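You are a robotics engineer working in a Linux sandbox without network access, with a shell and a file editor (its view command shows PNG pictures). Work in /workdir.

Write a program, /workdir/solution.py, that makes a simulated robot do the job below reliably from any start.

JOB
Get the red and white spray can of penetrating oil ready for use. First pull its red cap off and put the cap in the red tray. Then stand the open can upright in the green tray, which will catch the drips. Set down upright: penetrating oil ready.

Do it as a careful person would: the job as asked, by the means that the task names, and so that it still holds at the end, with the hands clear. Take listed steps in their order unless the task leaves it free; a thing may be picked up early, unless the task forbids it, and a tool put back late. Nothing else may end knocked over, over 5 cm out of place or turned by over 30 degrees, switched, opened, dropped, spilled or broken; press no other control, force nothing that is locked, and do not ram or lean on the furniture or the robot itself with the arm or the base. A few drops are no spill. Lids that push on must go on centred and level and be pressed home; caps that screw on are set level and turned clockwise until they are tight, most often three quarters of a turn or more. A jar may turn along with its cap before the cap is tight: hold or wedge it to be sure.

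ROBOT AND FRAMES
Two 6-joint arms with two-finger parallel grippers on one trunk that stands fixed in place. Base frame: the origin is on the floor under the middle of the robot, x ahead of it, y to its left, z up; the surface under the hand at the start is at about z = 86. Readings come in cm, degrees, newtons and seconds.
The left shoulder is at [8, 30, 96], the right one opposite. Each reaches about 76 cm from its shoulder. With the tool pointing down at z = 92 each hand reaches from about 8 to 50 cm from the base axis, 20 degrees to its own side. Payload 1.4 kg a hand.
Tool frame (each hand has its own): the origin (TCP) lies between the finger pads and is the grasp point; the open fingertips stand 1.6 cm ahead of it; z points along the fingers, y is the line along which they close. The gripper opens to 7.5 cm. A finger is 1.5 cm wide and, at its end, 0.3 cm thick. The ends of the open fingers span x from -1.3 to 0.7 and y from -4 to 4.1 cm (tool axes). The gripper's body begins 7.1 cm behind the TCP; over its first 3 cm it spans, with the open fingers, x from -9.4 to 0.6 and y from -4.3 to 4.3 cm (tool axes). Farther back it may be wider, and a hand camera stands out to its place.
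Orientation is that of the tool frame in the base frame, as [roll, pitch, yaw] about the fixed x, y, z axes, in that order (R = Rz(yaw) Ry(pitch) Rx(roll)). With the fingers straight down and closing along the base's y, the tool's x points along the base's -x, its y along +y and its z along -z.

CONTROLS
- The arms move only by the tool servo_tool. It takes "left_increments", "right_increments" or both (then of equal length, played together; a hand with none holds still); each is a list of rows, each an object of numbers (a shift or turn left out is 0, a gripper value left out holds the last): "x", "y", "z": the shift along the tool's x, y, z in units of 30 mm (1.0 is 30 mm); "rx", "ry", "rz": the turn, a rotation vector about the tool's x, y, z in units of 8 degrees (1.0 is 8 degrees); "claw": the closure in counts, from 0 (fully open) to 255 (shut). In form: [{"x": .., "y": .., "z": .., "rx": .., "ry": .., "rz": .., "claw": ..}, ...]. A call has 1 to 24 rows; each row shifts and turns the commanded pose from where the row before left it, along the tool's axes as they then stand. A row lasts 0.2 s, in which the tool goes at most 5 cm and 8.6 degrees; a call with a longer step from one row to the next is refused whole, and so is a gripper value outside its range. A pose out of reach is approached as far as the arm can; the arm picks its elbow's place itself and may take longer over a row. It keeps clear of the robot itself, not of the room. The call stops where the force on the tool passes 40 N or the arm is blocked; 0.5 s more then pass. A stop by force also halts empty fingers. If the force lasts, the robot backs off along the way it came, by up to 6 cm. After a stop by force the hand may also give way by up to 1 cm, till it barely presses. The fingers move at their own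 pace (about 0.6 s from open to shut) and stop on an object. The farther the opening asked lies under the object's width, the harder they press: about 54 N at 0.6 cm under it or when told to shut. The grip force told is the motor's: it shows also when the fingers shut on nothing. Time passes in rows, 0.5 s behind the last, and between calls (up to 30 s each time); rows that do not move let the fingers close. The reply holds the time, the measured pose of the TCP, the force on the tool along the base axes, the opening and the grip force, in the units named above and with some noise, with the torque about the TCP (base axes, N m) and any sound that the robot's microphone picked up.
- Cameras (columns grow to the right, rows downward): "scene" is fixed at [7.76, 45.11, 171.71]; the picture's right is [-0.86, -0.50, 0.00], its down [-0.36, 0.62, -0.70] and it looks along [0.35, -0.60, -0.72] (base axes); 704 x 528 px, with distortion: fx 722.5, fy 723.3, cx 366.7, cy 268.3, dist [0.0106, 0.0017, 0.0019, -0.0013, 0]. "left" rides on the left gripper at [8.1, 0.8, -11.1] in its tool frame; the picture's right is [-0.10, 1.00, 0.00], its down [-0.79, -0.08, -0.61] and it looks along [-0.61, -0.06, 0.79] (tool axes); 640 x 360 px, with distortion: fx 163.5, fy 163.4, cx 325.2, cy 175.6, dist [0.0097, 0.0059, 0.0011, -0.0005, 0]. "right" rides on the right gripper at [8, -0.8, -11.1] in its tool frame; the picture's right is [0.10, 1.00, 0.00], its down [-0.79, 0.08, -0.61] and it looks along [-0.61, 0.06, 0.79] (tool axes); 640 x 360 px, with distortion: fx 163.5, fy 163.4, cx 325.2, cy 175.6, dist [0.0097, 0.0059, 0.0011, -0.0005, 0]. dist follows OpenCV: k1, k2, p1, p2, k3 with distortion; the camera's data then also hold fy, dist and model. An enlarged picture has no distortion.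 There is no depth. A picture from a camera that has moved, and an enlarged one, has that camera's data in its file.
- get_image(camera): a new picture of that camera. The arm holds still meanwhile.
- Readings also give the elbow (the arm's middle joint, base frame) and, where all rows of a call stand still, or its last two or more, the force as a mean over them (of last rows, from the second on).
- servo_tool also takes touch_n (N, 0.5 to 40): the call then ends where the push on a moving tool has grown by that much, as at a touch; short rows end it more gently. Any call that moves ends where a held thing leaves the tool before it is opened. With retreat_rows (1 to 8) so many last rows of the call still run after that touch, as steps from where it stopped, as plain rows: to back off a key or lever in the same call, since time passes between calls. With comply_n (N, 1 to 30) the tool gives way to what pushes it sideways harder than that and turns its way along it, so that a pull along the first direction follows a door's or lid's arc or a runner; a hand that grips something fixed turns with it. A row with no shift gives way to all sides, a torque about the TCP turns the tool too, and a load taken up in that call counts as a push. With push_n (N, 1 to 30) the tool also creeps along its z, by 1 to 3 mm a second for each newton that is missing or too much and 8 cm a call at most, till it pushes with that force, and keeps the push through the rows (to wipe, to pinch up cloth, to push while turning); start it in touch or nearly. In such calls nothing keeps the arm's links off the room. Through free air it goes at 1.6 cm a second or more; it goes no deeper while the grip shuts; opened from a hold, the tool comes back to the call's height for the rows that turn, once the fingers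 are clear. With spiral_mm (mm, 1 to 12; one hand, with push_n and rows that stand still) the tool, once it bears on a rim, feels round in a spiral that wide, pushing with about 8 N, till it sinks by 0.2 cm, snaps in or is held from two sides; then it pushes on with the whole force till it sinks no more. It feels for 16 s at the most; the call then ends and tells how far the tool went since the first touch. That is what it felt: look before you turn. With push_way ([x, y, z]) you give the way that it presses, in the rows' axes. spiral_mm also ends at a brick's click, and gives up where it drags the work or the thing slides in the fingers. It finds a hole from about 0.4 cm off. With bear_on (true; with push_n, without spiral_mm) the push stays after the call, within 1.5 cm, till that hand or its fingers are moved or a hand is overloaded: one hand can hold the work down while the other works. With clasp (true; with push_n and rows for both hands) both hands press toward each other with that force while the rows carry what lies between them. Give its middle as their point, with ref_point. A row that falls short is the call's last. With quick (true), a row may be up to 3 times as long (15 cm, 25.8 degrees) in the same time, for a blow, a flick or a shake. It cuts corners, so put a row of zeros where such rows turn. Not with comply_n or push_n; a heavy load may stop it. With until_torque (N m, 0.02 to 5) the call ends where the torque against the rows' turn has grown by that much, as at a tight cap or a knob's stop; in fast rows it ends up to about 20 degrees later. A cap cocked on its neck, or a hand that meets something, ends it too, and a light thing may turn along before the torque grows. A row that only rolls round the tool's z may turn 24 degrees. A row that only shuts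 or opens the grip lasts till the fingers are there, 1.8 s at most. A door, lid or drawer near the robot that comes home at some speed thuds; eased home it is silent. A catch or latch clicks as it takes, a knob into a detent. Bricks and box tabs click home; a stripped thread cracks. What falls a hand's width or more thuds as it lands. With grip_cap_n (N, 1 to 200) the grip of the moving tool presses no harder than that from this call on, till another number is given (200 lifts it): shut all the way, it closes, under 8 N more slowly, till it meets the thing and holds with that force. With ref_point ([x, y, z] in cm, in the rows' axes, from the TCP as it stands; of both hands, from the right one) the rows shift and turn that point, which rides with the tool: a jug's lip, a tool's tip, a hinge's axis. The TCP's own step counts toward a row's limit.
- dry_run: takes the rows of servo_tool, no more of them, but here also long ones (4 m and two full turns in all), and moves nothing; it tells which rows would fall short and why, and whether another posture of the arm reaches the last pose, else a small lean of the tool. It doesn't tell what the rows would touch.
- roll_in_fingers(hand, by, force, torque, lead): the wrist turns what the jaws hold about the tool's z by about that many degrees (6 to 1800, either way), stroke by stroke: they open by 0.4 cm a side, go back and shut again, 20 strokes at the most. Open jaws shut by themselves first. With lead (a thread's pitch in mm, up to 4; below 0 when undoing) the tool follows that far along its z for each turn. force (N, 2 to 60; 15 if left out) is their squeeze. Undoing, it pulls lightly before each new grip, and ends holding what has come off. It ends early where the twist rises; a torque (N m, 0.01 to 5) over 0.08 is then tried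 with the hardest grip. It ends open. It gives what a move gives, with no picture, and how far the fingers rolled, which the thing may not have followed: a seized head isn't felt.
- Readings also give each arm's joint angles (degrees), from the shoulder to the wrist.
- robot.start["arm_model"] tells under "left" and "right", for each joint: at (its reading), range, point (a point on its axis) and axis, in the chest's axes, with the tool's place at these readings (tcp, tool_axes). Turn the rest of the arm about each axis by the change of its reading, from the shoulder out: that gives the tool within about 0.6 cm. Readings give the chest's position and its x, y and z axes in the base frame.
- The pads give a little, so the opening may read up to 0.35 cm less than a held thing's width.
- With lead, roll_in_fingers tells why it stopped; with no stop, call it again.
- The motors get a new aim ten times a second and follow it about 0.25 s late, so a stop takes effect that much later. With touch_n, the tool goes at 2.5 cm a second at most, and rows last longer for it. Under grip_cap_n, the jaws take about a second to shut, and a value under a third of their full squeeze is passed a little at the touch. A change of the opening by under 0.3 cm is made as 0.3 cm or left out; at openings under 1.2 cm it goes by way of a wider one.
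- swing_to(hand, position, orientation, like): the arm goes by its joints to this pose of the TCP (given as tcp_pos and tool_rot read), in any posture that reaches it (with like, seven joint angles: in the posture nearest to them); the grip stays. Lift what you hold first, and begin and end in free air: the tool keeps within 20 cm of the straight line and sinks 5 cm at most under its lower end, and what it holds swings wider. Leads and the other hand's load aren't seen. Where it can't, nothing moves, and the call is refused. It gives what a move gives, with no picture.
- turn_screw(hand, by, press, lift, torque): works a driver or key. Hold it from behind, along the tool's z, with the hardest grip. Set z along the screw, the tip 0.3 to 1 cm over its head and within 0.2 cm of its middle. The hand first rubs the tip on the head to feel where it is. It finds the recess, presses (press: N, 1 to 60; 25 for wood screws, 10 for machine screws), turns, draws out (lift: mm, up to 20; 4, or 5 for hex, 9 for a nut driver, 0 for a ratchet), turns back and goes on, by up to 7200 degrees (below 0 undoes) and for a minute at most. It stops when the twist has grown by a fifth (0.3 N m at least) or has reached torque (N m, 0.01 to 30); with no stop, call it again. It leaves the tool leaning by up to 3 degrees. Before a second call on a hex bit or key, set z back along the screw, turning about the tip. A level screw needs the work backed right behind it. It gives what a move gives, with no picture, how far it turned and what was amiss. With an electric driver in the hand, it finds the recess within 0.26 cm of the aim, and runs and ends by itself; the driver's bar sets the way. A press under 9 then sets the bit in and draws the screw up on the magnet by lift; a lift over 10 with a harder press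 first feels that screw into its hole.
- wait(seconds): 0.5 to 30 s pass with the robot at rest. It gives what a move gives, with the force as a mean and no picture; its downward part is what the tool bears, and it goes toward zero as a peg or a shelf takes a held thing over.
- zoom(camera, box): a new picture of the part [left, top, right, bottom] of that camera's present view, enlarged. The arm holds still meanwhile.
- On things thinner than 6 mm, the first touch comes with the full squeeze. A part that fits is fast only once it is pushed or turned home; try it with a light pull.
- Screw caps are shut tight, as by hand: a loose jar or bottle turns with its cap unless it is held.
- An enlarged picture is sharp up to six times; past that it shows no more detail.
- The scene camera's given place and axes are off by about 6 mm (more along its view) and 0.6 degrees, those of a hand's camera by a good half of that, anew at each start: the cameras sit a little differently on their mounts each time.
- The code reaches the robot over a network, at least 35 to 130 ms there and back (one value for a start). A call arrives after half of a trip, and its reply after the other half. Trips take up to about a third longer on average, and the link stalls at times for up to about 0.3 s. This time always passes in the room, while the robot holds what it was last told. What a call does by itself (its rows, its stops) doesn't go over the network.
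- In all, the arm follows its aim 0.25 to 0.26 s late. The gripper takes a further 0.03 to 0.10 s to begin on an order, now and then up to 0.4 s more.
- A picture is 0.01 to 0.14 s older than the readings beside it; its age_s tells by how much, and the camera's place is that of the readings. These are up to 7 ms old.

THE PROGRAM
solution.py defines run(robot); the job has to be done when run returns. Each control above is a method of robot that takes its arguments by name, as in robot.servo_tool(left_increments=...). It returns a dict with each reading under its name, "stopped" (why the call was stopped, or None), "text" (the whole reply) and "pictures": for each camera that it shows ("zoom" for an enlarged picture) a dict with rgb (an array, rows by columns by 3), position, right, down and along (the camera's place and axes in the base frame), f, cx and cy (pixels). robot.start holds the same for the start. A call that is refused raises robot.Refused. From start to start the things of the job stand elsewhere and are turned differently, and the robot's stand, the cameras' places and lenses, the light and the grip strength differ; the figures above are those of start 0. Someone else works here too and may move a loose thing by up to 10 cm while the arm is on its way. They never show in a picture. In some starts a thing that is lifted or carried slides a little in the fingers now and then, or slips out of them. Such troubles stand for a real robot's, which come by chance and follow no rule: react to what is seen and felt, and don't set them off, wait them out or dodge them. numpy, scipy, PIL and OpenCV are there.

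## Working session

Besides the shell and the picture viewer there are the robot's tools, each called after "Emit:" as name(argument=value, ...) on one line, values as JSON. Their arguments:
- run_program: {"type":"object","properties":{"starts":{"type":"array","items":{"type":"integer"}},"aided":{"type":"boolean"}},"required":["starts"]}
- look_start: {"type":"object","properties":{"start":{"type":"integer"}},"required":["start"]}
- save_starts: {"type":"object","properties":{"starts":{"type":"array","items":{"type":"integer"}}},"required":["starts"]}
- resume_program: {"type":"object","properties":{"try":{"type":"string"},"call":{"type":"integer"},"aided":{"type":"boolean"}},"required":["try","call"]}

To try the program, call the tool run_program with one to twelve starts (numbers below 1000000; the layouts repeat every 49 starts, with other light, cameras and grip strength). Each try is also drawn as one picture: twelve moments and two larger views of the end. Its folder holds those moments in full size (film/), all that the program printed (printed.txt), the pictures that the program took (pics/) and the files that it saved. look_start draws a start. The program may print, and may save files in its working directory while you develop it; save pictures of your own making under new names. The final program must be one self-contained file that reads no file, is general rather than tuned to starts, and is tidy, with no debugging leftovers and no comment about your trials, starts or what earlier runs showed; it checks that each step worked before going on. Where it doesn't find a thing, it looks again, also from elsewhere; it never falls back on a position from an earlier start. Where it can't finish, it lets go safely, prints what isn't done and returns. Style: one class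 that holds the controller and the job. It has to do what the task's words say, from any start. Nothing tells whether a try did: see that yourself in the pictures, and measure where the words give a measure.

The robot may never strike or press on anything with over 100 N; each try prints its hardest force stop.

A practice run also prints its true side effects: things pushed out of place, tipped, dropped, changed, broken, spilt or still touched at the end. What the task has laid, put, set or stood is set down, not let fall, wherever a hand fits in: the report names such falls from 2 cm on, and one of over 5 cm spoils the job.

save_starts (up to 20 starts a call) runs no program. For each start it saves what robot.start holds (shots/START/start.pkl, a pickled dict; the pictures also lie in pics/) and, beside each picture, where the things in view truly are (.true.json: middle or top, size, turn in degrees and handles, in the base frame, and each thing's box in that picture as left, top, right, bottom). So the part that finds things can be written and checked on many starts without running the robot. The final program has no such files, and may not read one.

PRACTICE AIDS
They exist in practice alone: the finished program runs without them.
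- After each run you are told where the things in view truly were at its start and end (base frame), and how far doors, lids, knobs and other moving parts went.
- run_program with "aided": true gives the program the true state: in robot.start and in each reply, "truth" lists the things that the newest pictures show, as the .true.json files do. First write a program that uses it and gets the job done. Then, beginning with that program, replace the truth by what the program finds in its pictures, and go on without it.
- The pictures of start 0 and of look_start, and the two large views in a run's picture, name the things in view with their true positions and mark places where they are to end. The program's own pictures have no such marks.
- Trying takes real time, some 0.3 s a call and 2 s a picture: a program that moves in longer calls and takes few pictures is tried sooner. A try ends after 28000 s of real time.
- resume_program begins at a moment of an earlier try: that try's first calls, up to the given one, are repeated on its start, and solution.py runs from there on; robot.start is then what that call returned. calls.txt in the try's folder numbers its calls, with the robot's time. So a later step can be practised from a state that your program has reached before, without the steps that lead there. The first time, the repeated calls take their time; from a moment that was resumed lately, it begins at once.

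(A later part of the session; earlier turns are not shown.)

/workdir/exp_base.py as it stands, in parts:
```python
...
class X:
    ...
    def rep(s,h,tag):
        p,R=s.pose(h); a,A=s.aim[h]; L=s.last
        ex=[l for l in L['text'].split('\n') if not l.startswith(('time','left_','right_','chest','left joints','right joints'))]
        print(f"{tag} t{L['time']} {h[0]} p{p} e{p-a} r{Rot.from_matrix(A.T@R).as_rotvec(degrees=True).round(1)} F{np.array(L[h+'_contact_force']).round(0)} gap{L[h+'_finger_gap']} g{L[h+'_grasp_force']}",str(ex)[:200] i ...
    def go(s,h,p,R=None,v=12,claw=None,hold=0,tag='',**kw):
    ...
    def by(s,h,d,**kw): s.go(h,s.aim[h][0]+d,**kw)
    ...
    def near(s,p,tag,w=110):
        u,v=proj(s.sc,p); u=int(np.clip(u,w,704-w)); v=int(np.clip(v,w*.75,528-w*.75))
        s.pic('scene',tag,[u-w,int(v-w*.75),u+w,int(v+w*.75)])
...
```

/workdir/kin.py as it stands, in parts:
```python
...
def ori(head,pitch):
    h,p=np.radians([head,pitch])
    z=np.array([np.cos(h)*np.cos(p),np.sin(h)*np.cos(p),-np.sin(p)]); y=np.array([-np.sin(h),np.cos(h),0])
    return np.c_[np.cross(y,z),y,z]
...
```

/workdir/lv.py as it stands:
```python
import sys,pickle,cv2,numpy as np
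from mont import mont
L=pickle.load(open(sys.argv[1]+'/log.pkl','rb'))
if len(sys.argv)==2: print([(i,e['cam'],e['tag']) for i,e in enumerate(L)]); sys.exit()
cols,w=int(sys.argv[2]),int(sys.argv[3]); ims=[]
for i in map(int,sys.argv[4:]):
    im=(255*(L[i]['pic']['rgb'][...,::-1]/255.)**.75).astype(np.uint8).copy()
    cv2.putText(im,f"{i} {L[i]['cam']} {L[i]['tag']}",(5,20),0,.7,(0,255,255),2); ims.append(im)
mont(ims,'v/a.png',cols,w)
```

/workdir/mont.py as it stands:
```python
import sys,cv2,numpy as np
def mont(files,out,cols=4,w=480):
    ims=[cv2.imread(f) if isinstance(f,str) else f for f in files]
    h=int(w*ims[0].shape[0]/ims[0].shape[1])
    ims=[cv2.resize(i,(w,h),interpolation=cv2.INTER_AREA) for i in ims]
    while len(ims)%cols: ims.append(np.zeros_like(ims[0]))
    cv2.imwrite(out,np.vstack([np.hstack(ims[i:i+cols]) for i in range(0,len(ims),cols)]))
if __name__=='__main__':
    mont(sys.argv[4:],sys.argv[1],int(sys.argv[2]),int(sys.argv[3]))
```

View /workdir/v/b.png

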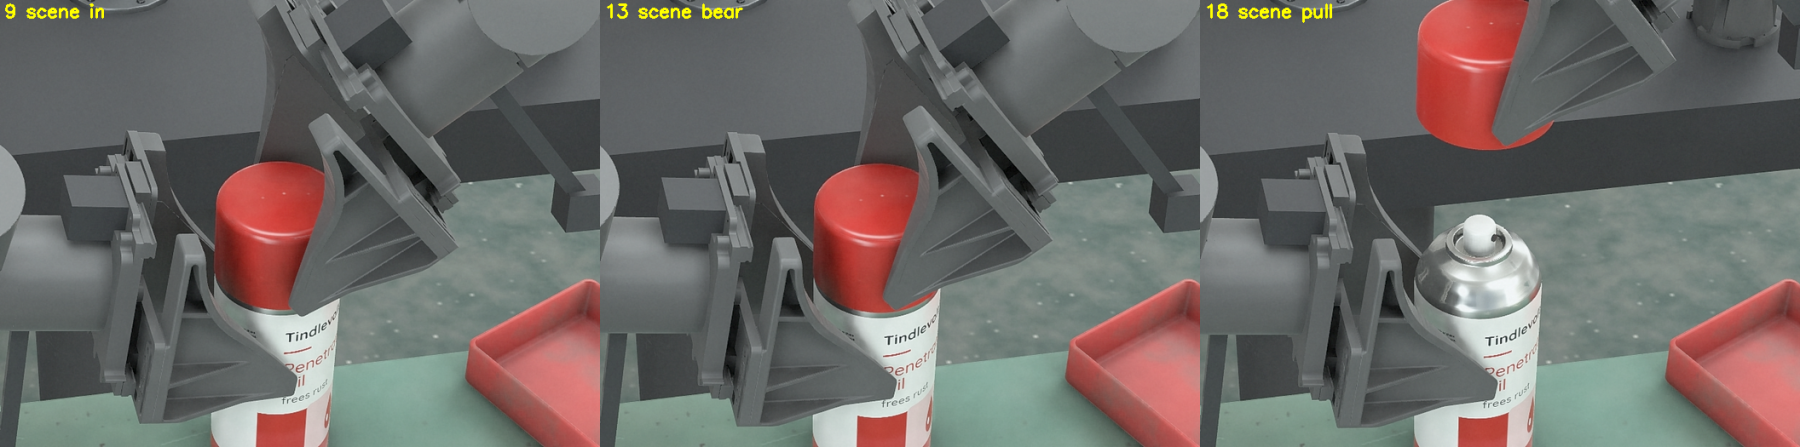

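View /workdir/v/a.png

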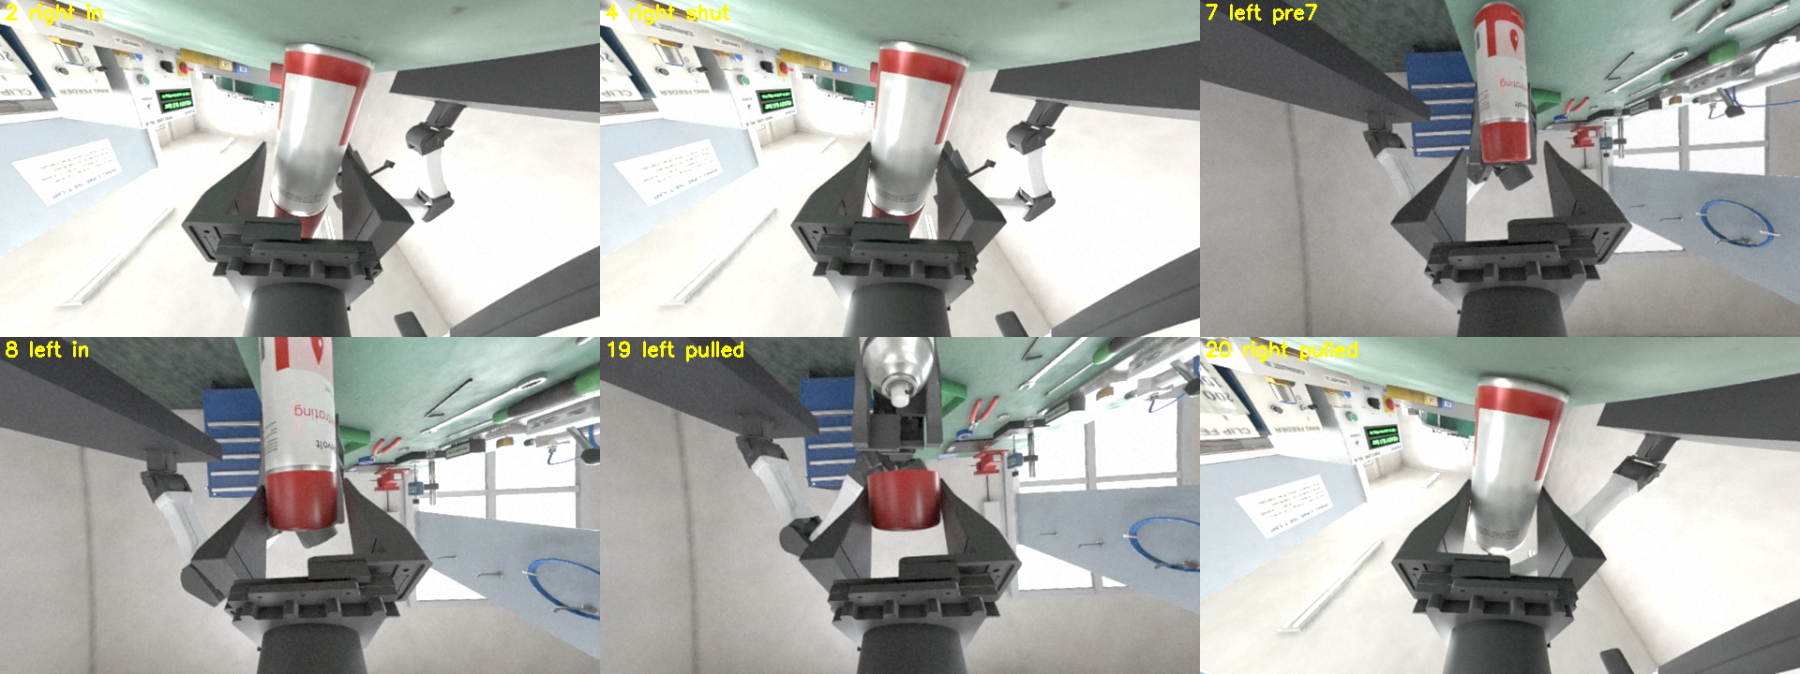

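```bash
cd /workdir; python3 - <<'E'
import json,os,numpy as np
for s in range(40):
    T={}
    for c in('scene','left','right'):
        for t in json.load(open(f'shots/{s}/pics/000_{c}.true.json'))['things']:
            T.setdefault(t['name'],[]).append(t)
    o=f'{s:2d} '
    for n in('insulating tape','yellow clip tray','hex key'):
        o+=(f"{T[n][0]['centre'][:2]} {T[n][0]['yaw']}" if n in T else '--')+' | '
    sc=sorted({tuple(t['centre'][:2]) for t in T.get('socket screw',[])})
    print(o,sc[:1])
print(set(n for s in range(40) for c in('scene','left','right') for n in [t['name'] for t in json.load(open(f'shots/{s}/pics/000_{c}.true.json'))['things']]))
E
python3 mont.py v/m1.png 5 400 $(for i in $(seq 12 36); do echo shots/$i/pics/000_scene.png; done)
```

```text
 0 [72.0, -51.0] -90.0 | [75.0, 42.0] -90.0 | [71.0, -15.0] -82.0 |  [(68.5, -2.1)]
 1 [62.0, -41.0] -90.0 | -- | [61.0, -5.0] -82.0 |  [(58.5, 7.9)]
 2 [72.0, -41.0] -90.0 | -- | [71.0, -5.0] -82.0 |  [(68.5, 7.9)]
 3 -- | -- | -- |  [(73.5, 12.9)]
 4 -- | [65.0, 52.0] -90.0 | -- |  [(58.5, 7.9)]
 5 [67.0, -46.0] -90.0 | [70.0, 47.0] -90.0 | [66.0, -10.0] -82.0 |  [(63.5, 2.9)]
 6 [67.0, -41.0] -90.0 | [70.0, 52.0] -90.0 | [66.0, -5.0] -82.0 |  [(63.5, 7.9)]
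 7 [72.0, -51.0] -90.0 | [75.0, 42.0] -90.0 | [71.0, -15.0] -82.0 |  [(68.5, -2.1)]
 8 -- | [70.0, 42.0] -90.0 | -- |  []
 9 [72.0, -46.0] -90.0 | [75.0, 47.0] -90.0 | [71.0, -10.0] -82.0 |  [(68.5, 2.9)]
10 [72.0, -46.0] -90.0 | [75.0, 47.0] -90.0 | [71.0, -10.0] -82.0 |  [(68.5, 2.9)]
11 [72.0, -41.0] -90.0 | [75.0, 52.0] -90.0 | -- |  [(68.5, 7.9)]
12 -- | -- | [61.0, -5.0] -82.0 |  [(58.5, 7.9)]
13 [72.0, -41.0] -90.0 | -- | [71.0, -5.0] -82.0 |  [(68.5, 7.9)]
14 [67.0, -51.0] -90.0 | [70.0, 42.0] -90.0 | [66.0, -15.0] -82.0 |  [(63.5, -2.1)]
15 [72.0, -41.0] -90.0 | [75.0, 52.0] -90.0 | [71.0, -5.0] -82.0 |  [(68.5, 7.9)]
16 [62.0, -46.0] -90.0 | [65.0, 47.0] -90.0 | [61.0, -10.0] -82.0 |  [(58.5, 2.9)]
17 [67.0, -51.0] -90.0 | [70.0, 42.0] -90.0 | [66.0, -15.0] -82.0 |  [(63.5, -2.1)]
18 -- | [75.0, 47.0] -90.0 | -- |  [(68.5, 2.9)]
19 [77.0, -46.0] -90.0 | [80.0, 47.0] -90.0 | [76.0, -10.0] -82.0 |  [(73.5, 2.9)]
20 [72.0, -51.0] -90.0 | [75.0, 42.0] -90.0 | [71.0, -15.0] -82.0 |  [(68.5, -2.1)]
21 [72.0, -46.0] -90.0 | [75.0, 47.0] -90.0 | [71.0, -10.0] -82.0 |  []
22 -- | -- | -- |  []
23 [67.0, -41.0] -90.0 | [70.0, 52.0] -90.0 | [66.0, -5.0] -82.0 |  [(63.5, 7.9)]
24 [72.0, -51.0] -90.0 | [75.0, 42.0] -90.0 | [71.0, -15.0] -82.0 |  [(68.5, -2.1)]
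25 [72.0, -51.0] -90.0 | [75.0, 42.0] -90.0 | [71.0, -15.0] -82.0 |  []
26 [62.0, -51.0] -90.0 | [65.0, 42.0] -90.0 | [61.0, -15.0] -82.0 |  [(58.5, -2.1)]
27 -- | [70.0, 52.0] -90.0 | [66.0, -5.0] -82.0 |  [(63.5, 7.9)]
28 [72.0, -51.0] -90.0 | -- | [71.0, -15.0] -82.0 |  [(68.5, -2.1)]
29 [67.0, -41.0] -90.0 | [70.0, 52.0] -90.0 | [66.0, -5.0] -82.0 |  [(63.5, 7.9)]
30 [77.0, -46.0] -90.0 | [80.0, 47.0] -90.0 | [76.0, -10.0] -82.0 |  [(73.5, 2.9)]
31 [67.0, -41.0] -90.0 | -- | [66.0, -5.0] -82.0 |  [(63.5, 7.9)]
32 [67.0, -41.0] -90.0 | [70.0, 52.0] -90.0 | [66.0, -5.0] -82.0 |  [(63.5, 7.9)]
33 -- | [70.0, 42.0] -90.0 | -- |  []
34 [67.0, -46.0] -90.0 | [70.0, 47.0] -90.0 | [66.0, -10.0] -82.0 |  [(63.5, 2.9)]
35 -- | [65.0, 47.0] -90.0 | -- |  [(58.5, 2.9)]
36 [77.0, -46.0] -90.0 | [80.0, 47.0] -90.0 | [76.0, -10.0] -82.0 |  [(73.5, 2.9)]
37 [62.0, -46.0] -90.0 | [65.0, 47.0] -90.0 | [61.0, -10.0] -82.0 |  [(58.5, 2.9)]
38 [67.0, -46.0] -90.0 | [70.0, 47.0] -90.0 | [66.0, -10.0] -82.0 |  [(63.5, 2.9)]
39 [72.0, -41.0] -90.0 | -- | [71.0, -5.0] -82.0 |  [(68.5, 7.9)]
{'lid', 'push-in fitting', 'measuring cup', 'green pass tray', 'pliers', 'reject tray', 'scorched ring', 'penetrating oil can', 'spring clip', 'insulating tape', 'air silencer', 'spanner', 'socket screw', 'parts scale tare button', 'good tray', 'seal ring', 'steel setting disc', 'blue ring tray', 'yellow clip tray', 'red reject tray', 'hex key'}
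```

View /workdir/v/m1.png

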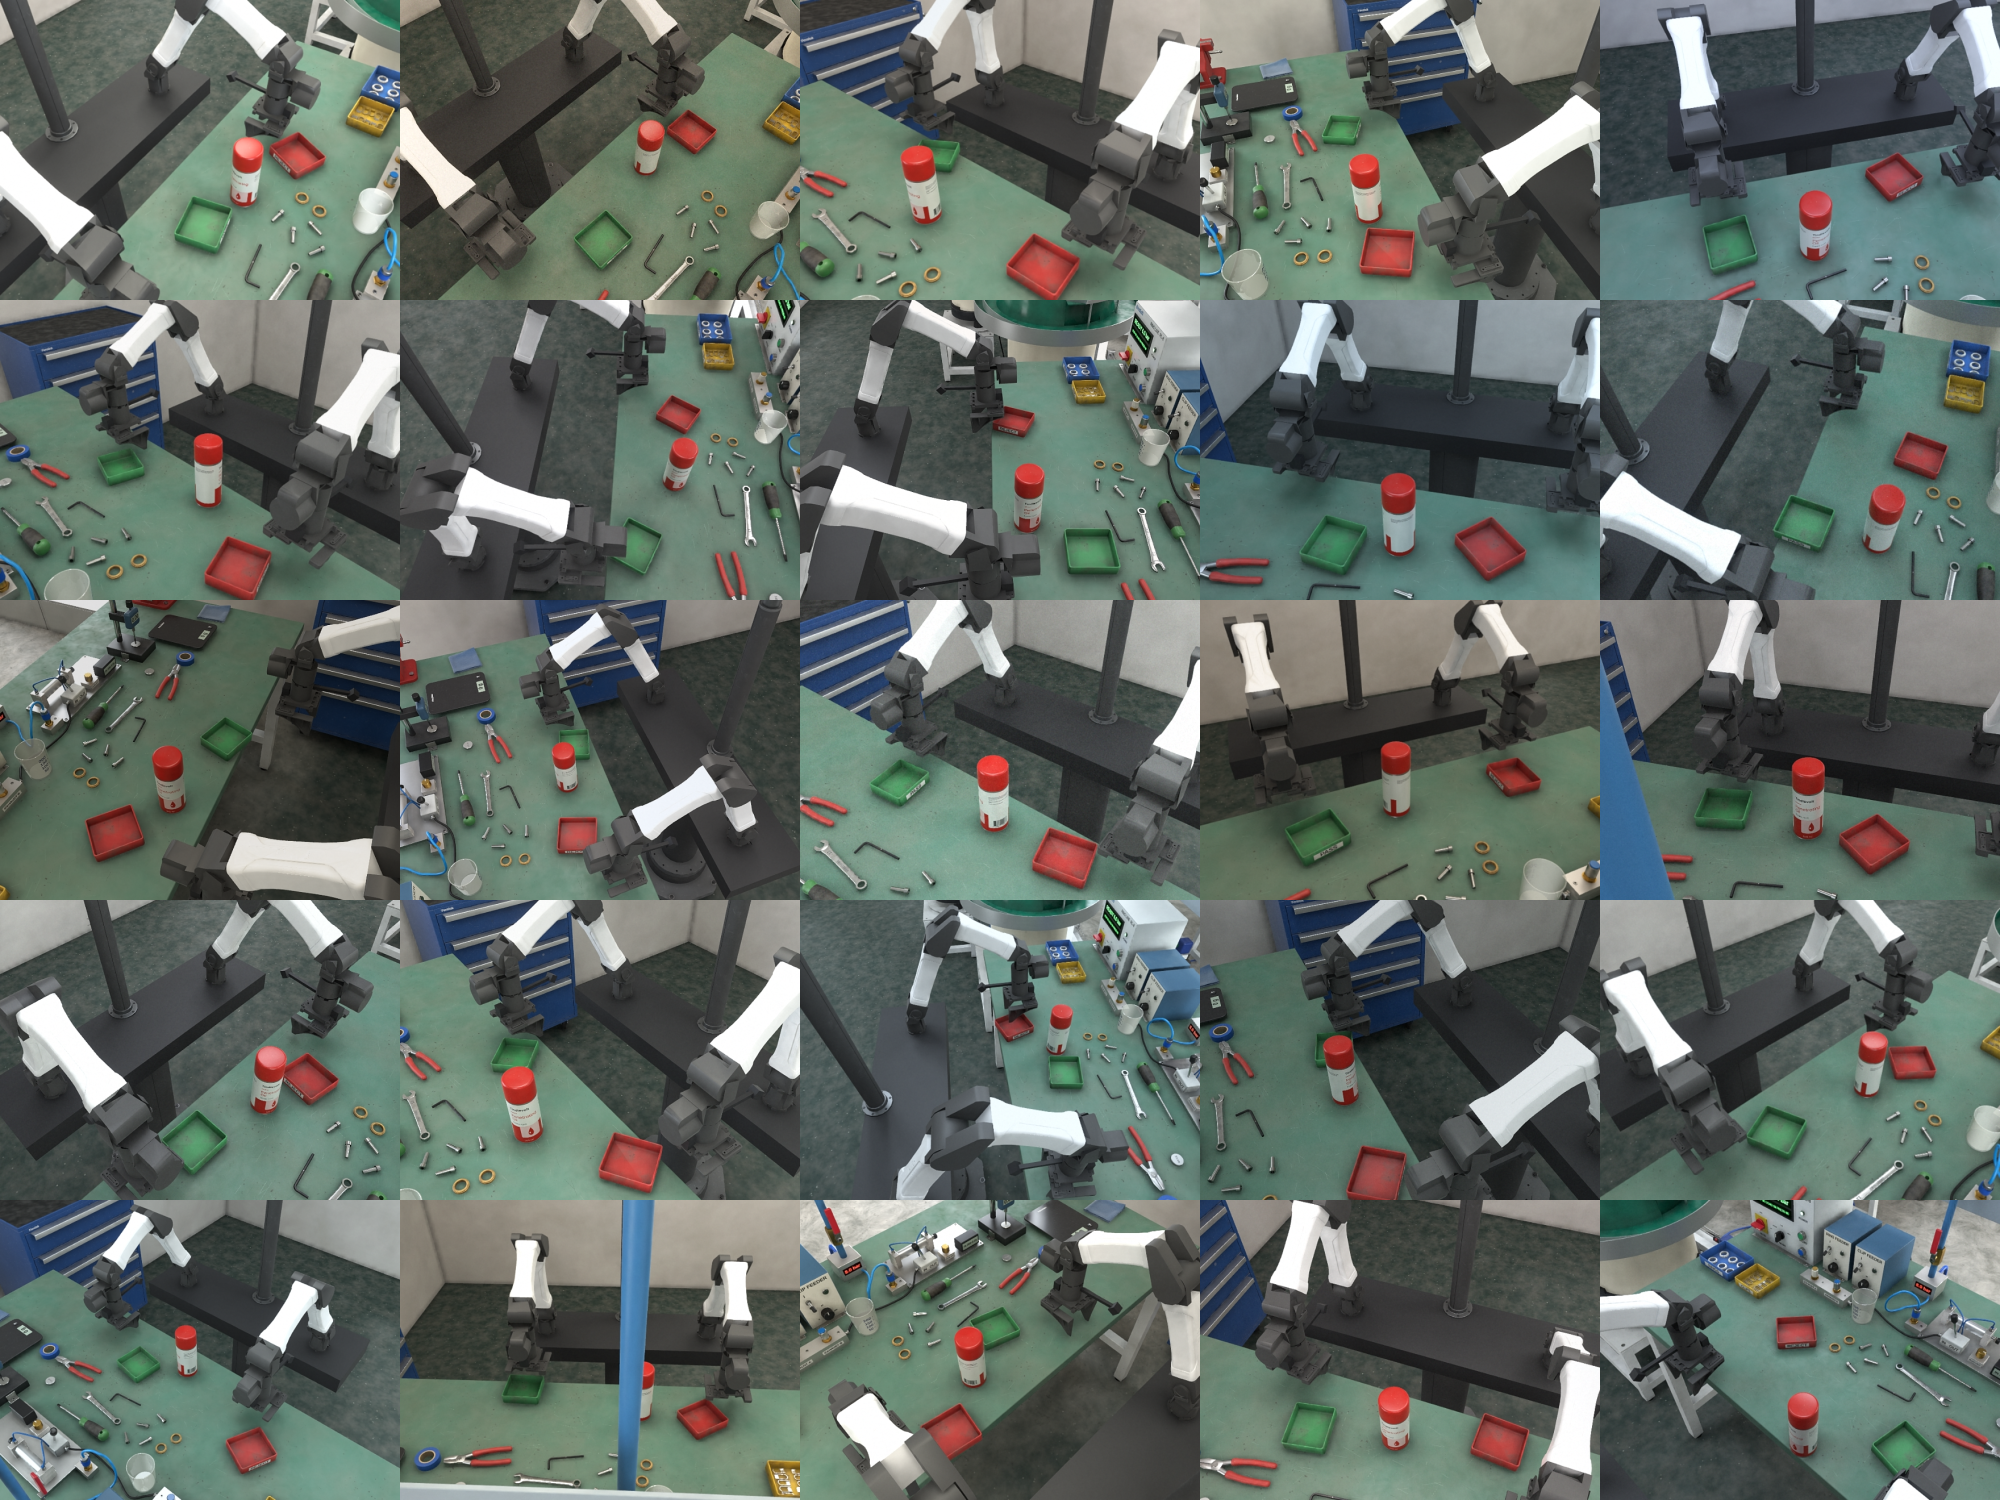

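```bash
cd /workdir; cat > geo.py <<'E'
import numpy as np
from scipy.optimize import nnls
from kin import ori
def finger(side,gap):
    P=[]
    for x,z,t in [(0.5,1.55,.3),(-.4,1.55,.3),(-9.5,-5.4,1.6),(-9.5,-7,1.6),(.5,-7,2.2),(.5,-5.4,2.2)]:
        P+=[(x,side*gap/2,z),(x,side*(gap/2+t),z)]
    return np.array(P)
def box(x,y,z): return np.array([(a,b,c) for a in x for b in y for c in z])
def parts(p,R,gap):
    return [p+P@R.T for P in (finger(1,gap),finger(-1,gap),box((-9.5,.6),(-4.3,4.3),(-6.3,-10)))]
def dist(A,B):
    M=np.vstack([np.hstack([A.T,-B.T]),1e3*np.r_[np.ones(len(A)),np.zeros(len(B))],1e3*np.r_[np.zeros(len(A)),np.ones(len(B))]])
    return nnls(M,np.array([0,0,0,1e3,1e3]),maxiter=2000)[1]
def hv(h): return np.array([np.cos(np.radians(h)),np.sin(np.radians(h)),0])
def ik(side,p,R):
    W=p-16.64*R[:,2]-4.38*R[:,0]-[6,30*side,96]
    a=np.arctan2(W[1],W[0]); r=np.array([np.cos(a),np.sin(a),0]); t=np.array([-r[1],r[0],0])
    z=R[:,2]; psi=np.arcsin(z@t); phi=np.arctan2(-z[2],z@r)
    u=np.hypot(W[0],W[1])-2-7.4*np.cos(phi); v=W[2]+7.4*np.sin(phi); d=np.hypot(u,v)
    c=np.clip((d*d-26.4**2-25.23**2)/(2*26.4*25.23),-1,1); b=np.arccos(c)
    q2=np.arctan2(u,v)-np.arctan2(25.23*np.sin(b),26.4+25.23*c); q3=np.degrees(b)+13.76
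    x0=-np.sin(phi)*r-np.array([0,0,np.cos(phi)])
    q6=np.degrees(np.arctan2(-R[:,1]@x0,R[:,0]@x0))
    return np.array([np.degrees(a),np.degrees(q2),q3,np.degrees(phi)+90-np.degrees(q2)-q3,np.degrees(psi),q6]),51.63-d
def margin(side,p,R):
    q,s=ik(side,p,R)
    return min(s*4,(88-abs(q[3])),(80-abs(q[4]))*2,118-abs(q[5]),q[1]+88,170-q[2])
if __name__=='__main__':
  for pr,zr,sr in((9,94.3,.5),(9,94.3,.9),(5,96,.5),(13,93.3,.5)):
    for pl,zl,sl in((25,101.8,.3),(35,102.1,.3),(35,102.1,.6),(45,102.1,.3)):
      o=f'R p{pr} z{zr} s{sr} L p{pl} z{zl} s{sl}: '
      for D in(180,170,160,150,140,130,120,90):
        A=parts(np.array([-sr,0,zr]),ori(0,pr),6.6)
        d=min(dist(a,b) for back in (0,1,2,3,5) for a in A for b in parts(np.array([0,0,zl])-hv(-D)*(sl+back),ori(-D,pl),7.5))
        o+=f' D{D}:{d:.1f}'
      print(o)
  for D,pl in((175,35),(160,35),(160,28),(150,28)):
    print('D',D,'pl',pl)
    for x in range(36,64,3):
      o=f'{x}: '
      for y in range(-12,22,4):
        m,h=max((min(margin(-1,np.array([x,y,94.3]),ori(h,9)),margin(1,np.array([x,y,102]),ori(h-D,pl)),margin(1,np.array([x,y,108.]),ori(h-D,pl))),h) for h in range(50,125,4))
        o+=f' {m:4.0f}@{h:3d}' if m>0 else '    .    '
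      print(o)
E
python3 geo.py
```

```text
R p9 z94.3 s0.5 L p25 z101.8 s0.3:  D180:1.2 D170:0.6 D160:0.0 D150:0.0 D140:0.0 D130:0.0 D120:0.0 D90:0.0
R p9 z94.3 s0.5 L p35 z102.1 s0.3:  D180:1.3 D170:0.7 D160:0.2 D150:0.0 D140:0.0 D130:0.0 D120:0.0 D90:0.0
R p9 z94.3 s0.5 L p35 z102.1 s0.6:  D180:1.6 D170:1.0 D160:0.4 D150:0.0 D140:0.0 D130:0.0 D120:0.0 D90:0.0
R p9 z94.3 s0.5 L p45 z102.1 s0.3:  D180:1.3 D170:0.7 D160:0.2 D150:0.0 D140:0.0 D130:0.0 D120:0.0 D90:0.0
R p9 z94.3 s0.9 L p25 z101.8 s0.3:  D180:1.6 D170:1.0 D160:0.4 D150:0.1 D140:0.1 D130:0.0 D120:0.0 D90:0.0
R p9 z94.3 s0.9 L p35 z102.1 s0.3:  D180:1.7 D170:1.1 D160:0.5 D150:0.2 D140:0.2 D130:0.1 D120:0.0 D90:0.0
R p9 z94.3 s0.9 L p35 z102.1 s0.6:  D180:2.0 D170:1.4 D160:0.8 D150:0.3 D140:0.2 D130:0.1 D120:0.0 D90:0.0
R p9 z94.3 s0.9 L p45 z102.1 s0.3:  D180:1.7 D170:1.1 D160:0.5 D150:0.2 D140:0.2 D130:0.1 D120:0.0 D90:0.0
R p5 z96 s0.5 L p25 z101.8 s0.3:  D180:0.7 D170:0.1 D160:0.0 D150:0.0 D140:0.0 D130:0.0 D120:0.0 D90:0.0
R p5 z96 s0.5 L p35 z102.1 s0.3:  D180:0.9 D170:0.3 D160:0.0 D150:0.0 D140:0.0 D130:0.0 D120:0.0 D90:0.0
R p5 z96 s0.5 L p35 z102.1 s0.6:  D180:1.2 D170:0.6 D160:0.0 D150:0.0 D140:0.0 D130:0.0 D120:0.0 D90:0.0
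R p5 z96 s0.5 L p45 z102.1 s0.3:  D180:0.9 D170:0.3 D160:0.0 D150:0.0 D140:0.0 D130:0.0 D120:0.0 D90:0.0
R p13 z93.3 s0.5 L p25 z101.8 s0.3:  D180:1.2 D170:0.6 D160:0.0 D150:0.0 D140:0.0 D130:0.0 D120:0.0 D90:0.0
R p13 z93.3 s0.5 L p35 z102.1 s0.3:  D180:1.3 D170:0.7 D160:0.1 D150:0.0 D140:0.0 D130:0.0 D120:0.0 D90:0.0
R p13 z93.3 s0.5 L p35 z102.1 s0.6:  D180:1.6 D170:0.9 D160:0.3 D150:0.0 D140:0.0 D130:0.0 D120:0.0 D90:0.0
R p13 z93.3 s0.5 L p45 z102.1 s0.3:  D180:1.3 D170:0.7 D160:0.1 D150:0.0 D140:0.0 D130:0.0 D120:0.0 D90:0.0
D 175 pl 35
36:    14@ 78   24@ 82   30@ 86   34@ 90   38@ 90   37@ 94   36@102   34@106   30@110
39:     9@ 82   16@ 82   25@ 86   30@ 90   36@ 90   35@ 94   33@ 98   30@106   28@110
42:     4@ 86   11@ 86   17@ 86   25@ 90   28@ 94   32@ 94   31@ 98   29@102   26@106
45:     0@ 98    6@ 90   12@ 90   16@ 90   23@ 94   25@ 98   28@ 98   27@102   18@102
48:     .        .        6@ 94   11@ 94   14@ 98   19@ 98   21@102   20@102   12@102
51:     .        .        0@ 98    5@ 98    8@ 98   12@102   14@102   10@102    2@ 98
54:     .        .        .        .        3@102    5@102    5@102    .        .    
57:     .        .        .        .        .        .        .        .        .    
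60:     .        .        .        .        .        .        .        .        .    
63:     .        .        .        .        .        .        .        .        .    
D 160 pl 35
36:    19@ 78   25@ 82   30@ 86   34@ 90   39@ 90   46@ 94   45@ 98   44@102   41@106
39:    17@ 78   25@ 78   34@ 82   39@ 86   43@ 86   46@ 90   44@ 94   42@ 98   39@102
42:    10@ 82   20@ 82   26@ 82   34@ 86   37@ 86   43@ 90   43@ 94   42@ 98   35@ 98
45:     5@ 82   12@ 86   20@ 86   25@ 86   32@ 90   34@ 90   39@ 94   36@ 94   29@ 94
48:     .        6@ 86   13@ 90   20@ 90   24@ 90   29@ 94   30@ 94   30@ 94   21@ 90
51:     .        0@ 90    6@ 90   12@ 94   18@ 94   20@ 94   22@ 98   20@ 94   14@ 90
54:     .        .        .        5@ 94   10@ 98   14@ 98   12@ 94    9@ 94    5@ 90
57:     .        .        .        .        2@ 98    5@ 98    3@ 94    .        .    
60:     .        .        .        .        .        .        .        .        .    
63:     .        .        .        .        .        .        .        .        .    
D 160 pl 28
36:    19@ 78   25@ 82   30@ 86   34@ 90   39@ 90   45@ 94   46@ 90   45@ 94   42@102
39:    25@ 74   29@ 78   34@ 82   39@ 86   43@ 86   49@ 90   50@ 90   48@ 98   43@ 98
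42:    18@ 74   28@ 78   33@ 78   41@ 82   46@ 86   49@ 86   50@ 90   47@ 94   38@ 94
45:    13@ 78   20@ 82   28@ 82   33@ 82   39@ 86   42@ 90   45@ 90   41@ 90   31@ 90
48:     7@ 82   14@ 82   20@ 86   27@ 86   30@ 86   36@ 90   37@ 94   34@ 90   24@ 90
51:     2@ 86    8@ 86   14@ 86   19@ 90   25@ 90   27@ 94   27@ 94   24@ 90   16@ 86
54:     .        2@ 90    8@ 90   12@ 90   17@ 94   21@ 94   17@ 90   14@ 90    7@ 86
57:     .        .        2@ 94    6@ 94    9@ 94   11@ 94    8@ 90    3@ 90    .    
60:     .        .        .        .        .        0@ 94    .        .        .    
63:     .        .        .        .        .        .        .        .        .    
D 150 pl 28
36:    19@ 78   25@ 82   30@ 86   34@ 90   39@ 90   42@ 86   43@ 86   44@ 82   44@ 90
39:    26@ 74   29@ 78   34@ 82   39@ 86   43@ 86   47@ 90   47@ 86   49@ 86   46@ 94
42:    24@ 74   32@ 74   38@ 78   44@ 82   47@ 82   50@ 86   52@ 90   52@ 90   42@ 90
45:    17@ 78   26@ 78   33@ 78   40@ 82   44@ 82   50@ 86   51@ 86   47@ 86   37@ 86
48:    11@ 78   19@ 82   27@ 82   32@ 82   39@ 86   41@ 86   42@ 90   37@ 86   31@ 82
51:     5@ 82   12@ 82   19@ 86   26@ 86   30@ 86   35@ 90   33@ 86   28@ 86   22@ 82
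54:     .        6@ 86   12@ 86   18@ 90   24@ 90   26@ 90   24@ 86   18@ 82   12@ 82
57:     .        .        5@ 90   10@ 90   15@ 94   17@ 90   14@ 86    9@ 82    3@ 82
60:     .        .        .        3@ 94    5@ 90    6@ 90    4@ 86    .        .    
63:     .        .        .        .        .        .        .        .        .    
```

```bash
cd /workdir; cat exp_base.py > solution.py; cat >> solution.py <<'E'
def run(robot):
    x=X(robot); T=x.truth
    for h,sg in(('right',-1),('left',1)):
        x.by(h,[0,0,9],tag='up')
        x.go(h,[28,sg*30,104],ori(0,45),v=20,tag='home')
    x.go('right',[30,-20,118],ori(50,0),tag='a',claw=255)
    x.go('right',[36,-3,112],ori(80,0),tag='a')
    x.go('left',[30,20,118],ori(-50,0),tag='a',claw=255)
    x.go('left',[36+.17*3,-3+3,117],ori(-100,0),tag='a')
    d=np.array([-.174,-.985,0])
    for i in range(14):
        x.by('left',d*.5,tag='step'); x.rep('right','   ')
        if i>=6: x.near([36,-5,116],f's{i}',w=60)
E
```

```text
(no output)
```

Emit:
run_program(starts=[10], aided=true)

```text
start 10: the program ran to its end; ended at 29 s after 30 calls; force stops 0; side effects: none; picture: runs/006_start10/film.png
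truly, at the start (base frame, cm): penetrating oil can middle [45.2, 0.3, 94.1], turned 146.0 degrees; reject tray top [45.2, 20.1, 86.4], turned -154.0 degrees; good tray top [55.7, -23.3, 86.4], turned -114.0 degrees; red reject tray middle [45.2, 20.1, 87.5], turned -154.0 degrees; green pass tray middle [55.7, -23.3, 87.5], turned -114.0 degrees; pliers middle [70.3, -33.2, 86.8], turned -80.0 degrees; lid middle [45.2, 0.3, 101.3], turned 146.0 degrees; hex key middle [71.0, -10.0, 86.2], turned -82.0 degrees; insulating tape middle [72.0, -46.0, 86.9], turned -90.0 degrees; scorched ring middle [71.0, 11.0, 86.3], turned -90.0 degrees; yellow clip tray middle [75.0, 47.0, 87.5], turned -90.0 degrees; socket screw middle [68.5, 2.9, 86.5], turned -102.0 degrees; spanner middle [77.0, -14.0, 86.4], turned -94.0 degrees; steel setting disc middle [80.0, -35.0, 86.5], turned -90.0 degrees; scorched ring middle [76.0, 9.8, 86.3], turned -90.0 degrees; spring clip middle [78.6, 49.7, 86.6], turned -88.0 degrees
truly, at the end (base frame, cm): penetrating oil can middle [45.2, 0.3, 94.1], turned 146.0 degrees; reject tray top [45.2, 20.1, 86.4], turned -154.0 degrees; good tray top [55.7, -23.3, 86.4], turned -114.0 degrees; lid middle [45.2, 0.3, 101.3], turned 146.0 degrees; red reject tray middle [45.2, 20.1, 87.5], turned -154.0 degrees; green pass tray middle [55.7, -23.3, 87.5], turned -114.0 degrees; socket screw middle [68.5, 2.9, 86.5], turned -102.0 degrees; hex key middle [71.0, -10.0, 86.2], turned -82.0 degrees; socket screw middle [73.7, 0.4, 86.5], turned -66.0 degrees; scorched ring middle [71.0, 11.0, 86.3], turned -90.0 degrees
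7 0.2 0.5] F[-3. -2. -1.] gap0.0 g38.2 
step t18.9 l p[ 36.    -1.2  116.95] e[-0.25  0.28 -0.05] r[-0.1 -0.  -0.3] F[-3.  2. -1.] gap0.0 g38.6 
    t18.9 r p[ 35.96  -3.24 111.78] e[-0.04 -0.24 -0.22] r[0.6 0.2 0.5] F[-3. -2. -1.] gap0.0 g38.6 
step t19.7 l p[ 35.84  -1.72 116.94] e[-0.32  0.25 -0.06] r[ 0.  -0.  -0.3] F[-5.  3. -2.] gap0.0 g37.8 
    t19.7 r p[ 35.96  -3.24 111.78] e[-0.04 -0.24 -0.22] r[0.6 0.2 0.5] F[-3. -2. -0.] gap0.0 g38.5 
step t20.5 l p[ 35.79  -2.2  116.92] e[-0.28  0.26 -0.08] r[-0.1 -0.  -0.3] F[-2.  2. -2.] gap0.0 g38.0 
    t20.5 r p[ 35.96  -3.24 111.79] e[-0.04 -0.24 -0.21] r[0.6 0.2 0.5] F[-3. -1. -0.] gap0.0 g37.9 
step t21.3 l p[ 35.76  -2.75 116.96] e[-0.23  0.21 -0.04] r[ 0.  -0.  -0.2] F[-3.  2. -3.] gap0.0 g38.7 
    t21.3 r p[ 35.96  -3.23 111.79] e[-0.04 -0.23 -0.21] r[0.6 0.2 0.5] F[-3. -2. -1.] gap0.0 g38.1 
step t22.1 l p[ 35.66  -3.23 116.98] e[-0.24  0.22 -0.02] r[ 0.  -0.1 -0.2] F[-3.  2. -3.] gap0.0 g38.8 
    t22.1 r p[ 35.95  -3.26 111.8 ] e[-0.05 -0.26 -0.2 ] r[0.6 0.2 0.5] F[-3. -1. -1.] gap0.0 g38.0 
step t23.2 l p[ 35.63  -3.71 117.04] e[-0.18  0.23  0.04] r[-0.  -0.1 -0.1] F[-1.  1. -1.] gap0.0 g38.2 
    t23.2 r p[ 35.95  -3.26 111.8 ] e[-0.05 -0.26 -0.2 ] r[0.6 0.2 0.5] F[-3. -2. -2.] gap0.0 g38.4 
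step t24.2 l p[ 35.54  -4.09 117.06] e[-0.19  0.34  0.06] r[-0.2 -0.1 -0.1] F[-3.  3. -2.] gap0.0 g38.8 
    t24.2 r p[ 35.96  -3.27 111.81] e[-0.04 -0.27 -0.19] r[0.6 0.2 0.5] F[-3. -2. -2.] gap0.0 g38.7 
step t25.1 l p[ 35.61  -4.25 117.12] e[-0.03  0.67  0.12] r[-0.5 -0.1  0. ] F[-3.  6. -2.] gap0.0 g38.3 
    t25.1 r p[ 36.01  -3.31 111.81] e[ 0.01 -0.31 -0.19] r[0.7 0.2 0.5] F[-3. -3. -2.] gap0.0 g38.3 
step t26.0 l p[ 35.71  -4.59 117.29] e[0.16 0.83 0.29] r[-0.8 -0.2  0.1] F[-4.  7. -2.] gap0.0 g38.4 
    t26.0 r p[ 36.17  -3.47 111.82] e[ 0.17 -0.47 -0.18] r[1.  0.2 0.5] F[-2. -4. -0.] gap0.0 g38.1 
step t26.9 l p[ 35.82  -4.89 117.42] e[0.35 1.02 0.42] r[-1.2 -0.2  0.2] F[-3.  8. -2.] gap0.0 g38.3 
    t26.9 r p[ 36.25  -3.58 111.82] e[ 0.25 -0.58 -0.18] r[1.3 0.2 0.5] F[-2. -5. -1.] gap0.0 g38.1 
step t27.8 l p[ 35.92  -5.18 117.51] e[0.54 1.22 0.51] r[-1.4 -0.3  0.4] F[-2.  8. -1.] gap0.0 g38.4 
    t27.8 r p[ 36.37  -3.72 111.75] e[ 0.37 -0.72 -0.25] r[1.5 0.2 0.6] F[-2. -5. -1.] gap0.0 g37.7 
step t28.7 l p[ 36.02  -5.37 117.54] e[0.73 1.52 0.54] r[-1.7 -0.3  0.5] F[-1. 10. -1.] gap0.0 g38.3 
    t28.7 r p[ 36.5   -3.87 111.77] e[ 0.5  -0.87 -0.23] r[1.9 0.2 0.6] F[-2. -7. -1.] gap0.0 g37.9
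```

```bash
cd /workdir; python3 lv.py runs/006_start10 3 500 1 3 7
```

```text
(no output)
```

View /workdir/v/a.png

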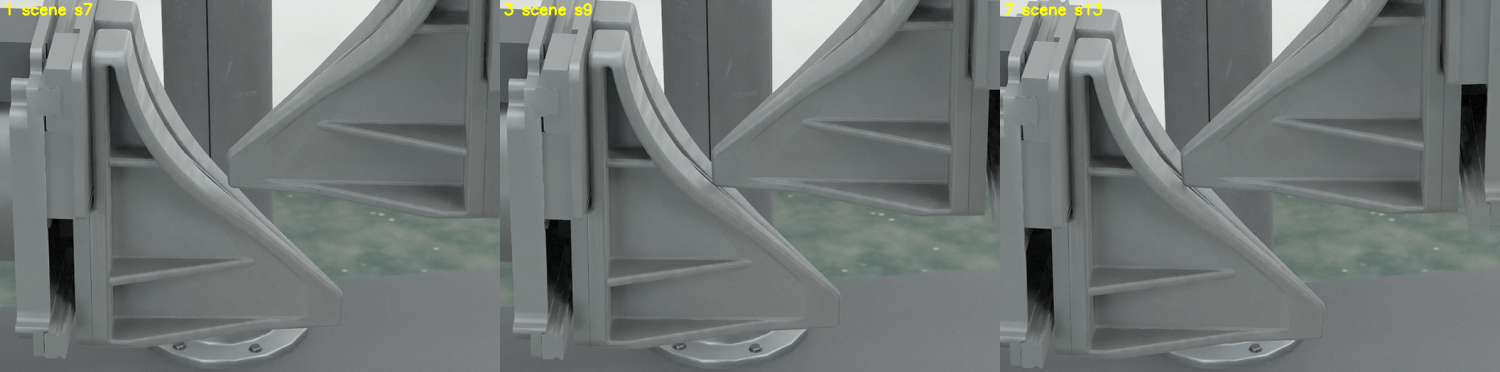

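```bash
cd /workdir; cat > colstat.py <<'E'
import pickle,json,numpy as np,cv2
np.set_printoptions(precision=2,suppress=True,linewidth=200)
def proj(c,P):
    d=P-c['position']; z=d@c['along']
    return np.stack([c['cx']+c['f']*(d@c['right'])/z,c['cy']+c['f']*(d@c['down'])/z],-1)
def samp(c,P):
    uv=proj(c,P).round().astype(int); ok=(uv[:,0]>=0)&(uv[:,0]<704)&(uv[:,1]>=0)&(uv[:,1]<528)
    return c['rgb'][uv[ok,1],uv[ok,0]].astype(float)
rng=np.random.default_rng(0); ims=[]
for s in range(40):
    c=pickle.load(open(f'shots/{s}/start.pkl','rb'))['pictures']['scene']
    T={t['name']:t for t in json.load(open(f'shots/{s}/pics/000_scene.true.json'))['things']}
    tab=samp(c,np.c_[rng.uniform(48,66,3000),rng.uniform(-35,35,3000),np.full(3000,86)])
    g=samp(c,np.array(T['green pass tray']['centre'])+np.c_[rng.uniform(-3.5,3.5,(500,2)),np.full(500,1)])
    r=samp(c,np.array(T['red reject tray']['centre'])+np.c_[rng.uniform(-3.5,3.5,(500,2)),np.full(500,1)])
    f=lambda a:np.c_[np.log((a[:,1]+8)/(a[:,0]+8)),np.log((a[:,1]+8)/(a[:,2]+8))]
    if s%3==0: print(s,np.median(tab,0),'tab',np.percentile(f(tab),[25,50,75],axis=0).T.ravel(),'green',np.percentile(f(g),[10,50,90],axis=0).T.ravel(),'red',np.percentile(f(r),[10,50,90],axis=0).T.ravel())
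    if s in(0,13,20,22,33,34):
        L=np.log(cv2.GaussianBlur(c['rgb'].astype('f4'),(0,0),.7)+8); m=np.median(f(tab),0)
        a=L[...,1]-L[...,0]-m[0]; b=L[...,1]-L[...,2]-m[1]
        ims.append(np.clip(np.dstack([1-np.hypot(a,b)/.15,np.minimum(a,b)/.3,(-a-.4)/.8])*255,0,255).astype('u1'))
from mont import mont
mont(ims,'v/a.png',3,600)
E
python3 colstat.py
```

```text
0 [142. 169. 140.] tab [-0.01  0.15  0.19  0.11  0.17  0.19] green [-0.06  0.42  0.56  0.1   0.41  0.48] red [-0.93 -0.81 -0.65  0.07  0.09  0.11]
3 [113. 136. 117.] tab [0.15 0.19 0.22 0.11 0.12 0.13] green [0.31 0.42 0.47 0.26 0.32 0.34] red [-0.98 -0.84 -0.69  0.02  0.04  0.06]
6 [ 90. 112.  97.] tab [0.08 0.2  0.25 0.1  0.11 0.13] green [0.35 0.43 0.54 0.26 0.31 0.37] red [-1.07 -0.72 -0.18 -0.04  0.02  0.07]
9 [ 95. 120. 101.] tab [0.19 0.23 0.26 0.14 0.16 0.17] green [0.38 0.54 0.64 0.32 0.4  0.45] red [-1.11 -0.95 -0.66  0.02  0.08  0.13]
12 [128. 157. 133.] tab [0.14 0.18 0.23 0.13 0.14 0.16] green [0.3  0.39 0.42 0.29 0.33 0.35] red [-0.98 -0.81 -0.71  0.07  0.08  0.1 ]
15 [115. 133. 107.] tab [-0.06  0.21  0.24  0.14  0.17  0.18] green [0.47 0.56 0.62 0.4  0.45 0.47] red [-0.9  -0.79 -0.59  0.07  0.09  0.1 ]
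18 [108. 128. 113.] tab [0.14 0.18 0.21 0.1  0.11 0.11] green [0.   0.38 0.48 0.   0.28 0.33] red [-0.89 -0.78 -0.65  0.01  0.03  0.05]
21 [ 93. 125. 117.] tab [0.24 0.29 0.32 0.04 0.06 0.07] green [0.38 0.5  0.56 0.18 0.24 0.28] red [-0.89 -0.76 -0.6  -0.06 -0.03  0.  ]
24 [121. 155. 137.] tab [0.22 0.25 0.27 0.1  0.11 0.13] green [0.48 0.56 0.63 0.33 0.38 0.42] red [-0.93 -0.78 -0.61  0.    0.03  0.06]
27 [107. 135. 121.] tab [0.19 0.22 0.26 0.09 0.1  0.1 ] green [0.35 0.47 0.64 0.22 0.3  0.43] red [-0.97 -0.81 -0.62 -0.01  0.01  0.05]
30 [ 87. 108.  94.] tab [0.04 0.24 0.28 0.09 0.12 0.13] green [-1.15 -1.07  0.54  0.05  0.08  0.41] red [-0.79 -0.64 -0.52  0.    0.02  0.05]
33 [113. 139. 116.] tab [0.16 0.19 0.22 0.17 0.18 0.18] green [0.4  0.52 0.62 0.38 0.44 0.49] red [-1.06 -0.89 -0.7   0.09  0.1   0.12]
36 [104. 135. 123.] tab [0.21 0.25 0.27 0.06 0.07 0.08] green [0.39 0.5  0.58 0.23 0.29 0.35] red [-0.97 -0.8  -0.62 -0.03  0.    0.05]
39 [ 87. 129. 120.] tab [0.33 0.36 0.4  0.03 0.05 0.06] green [0.57 0.68 0.76 0.24 0.3  0.34] red [-0.83 -0.67 -0.52 -0.07 -0.04 -0.01]
```

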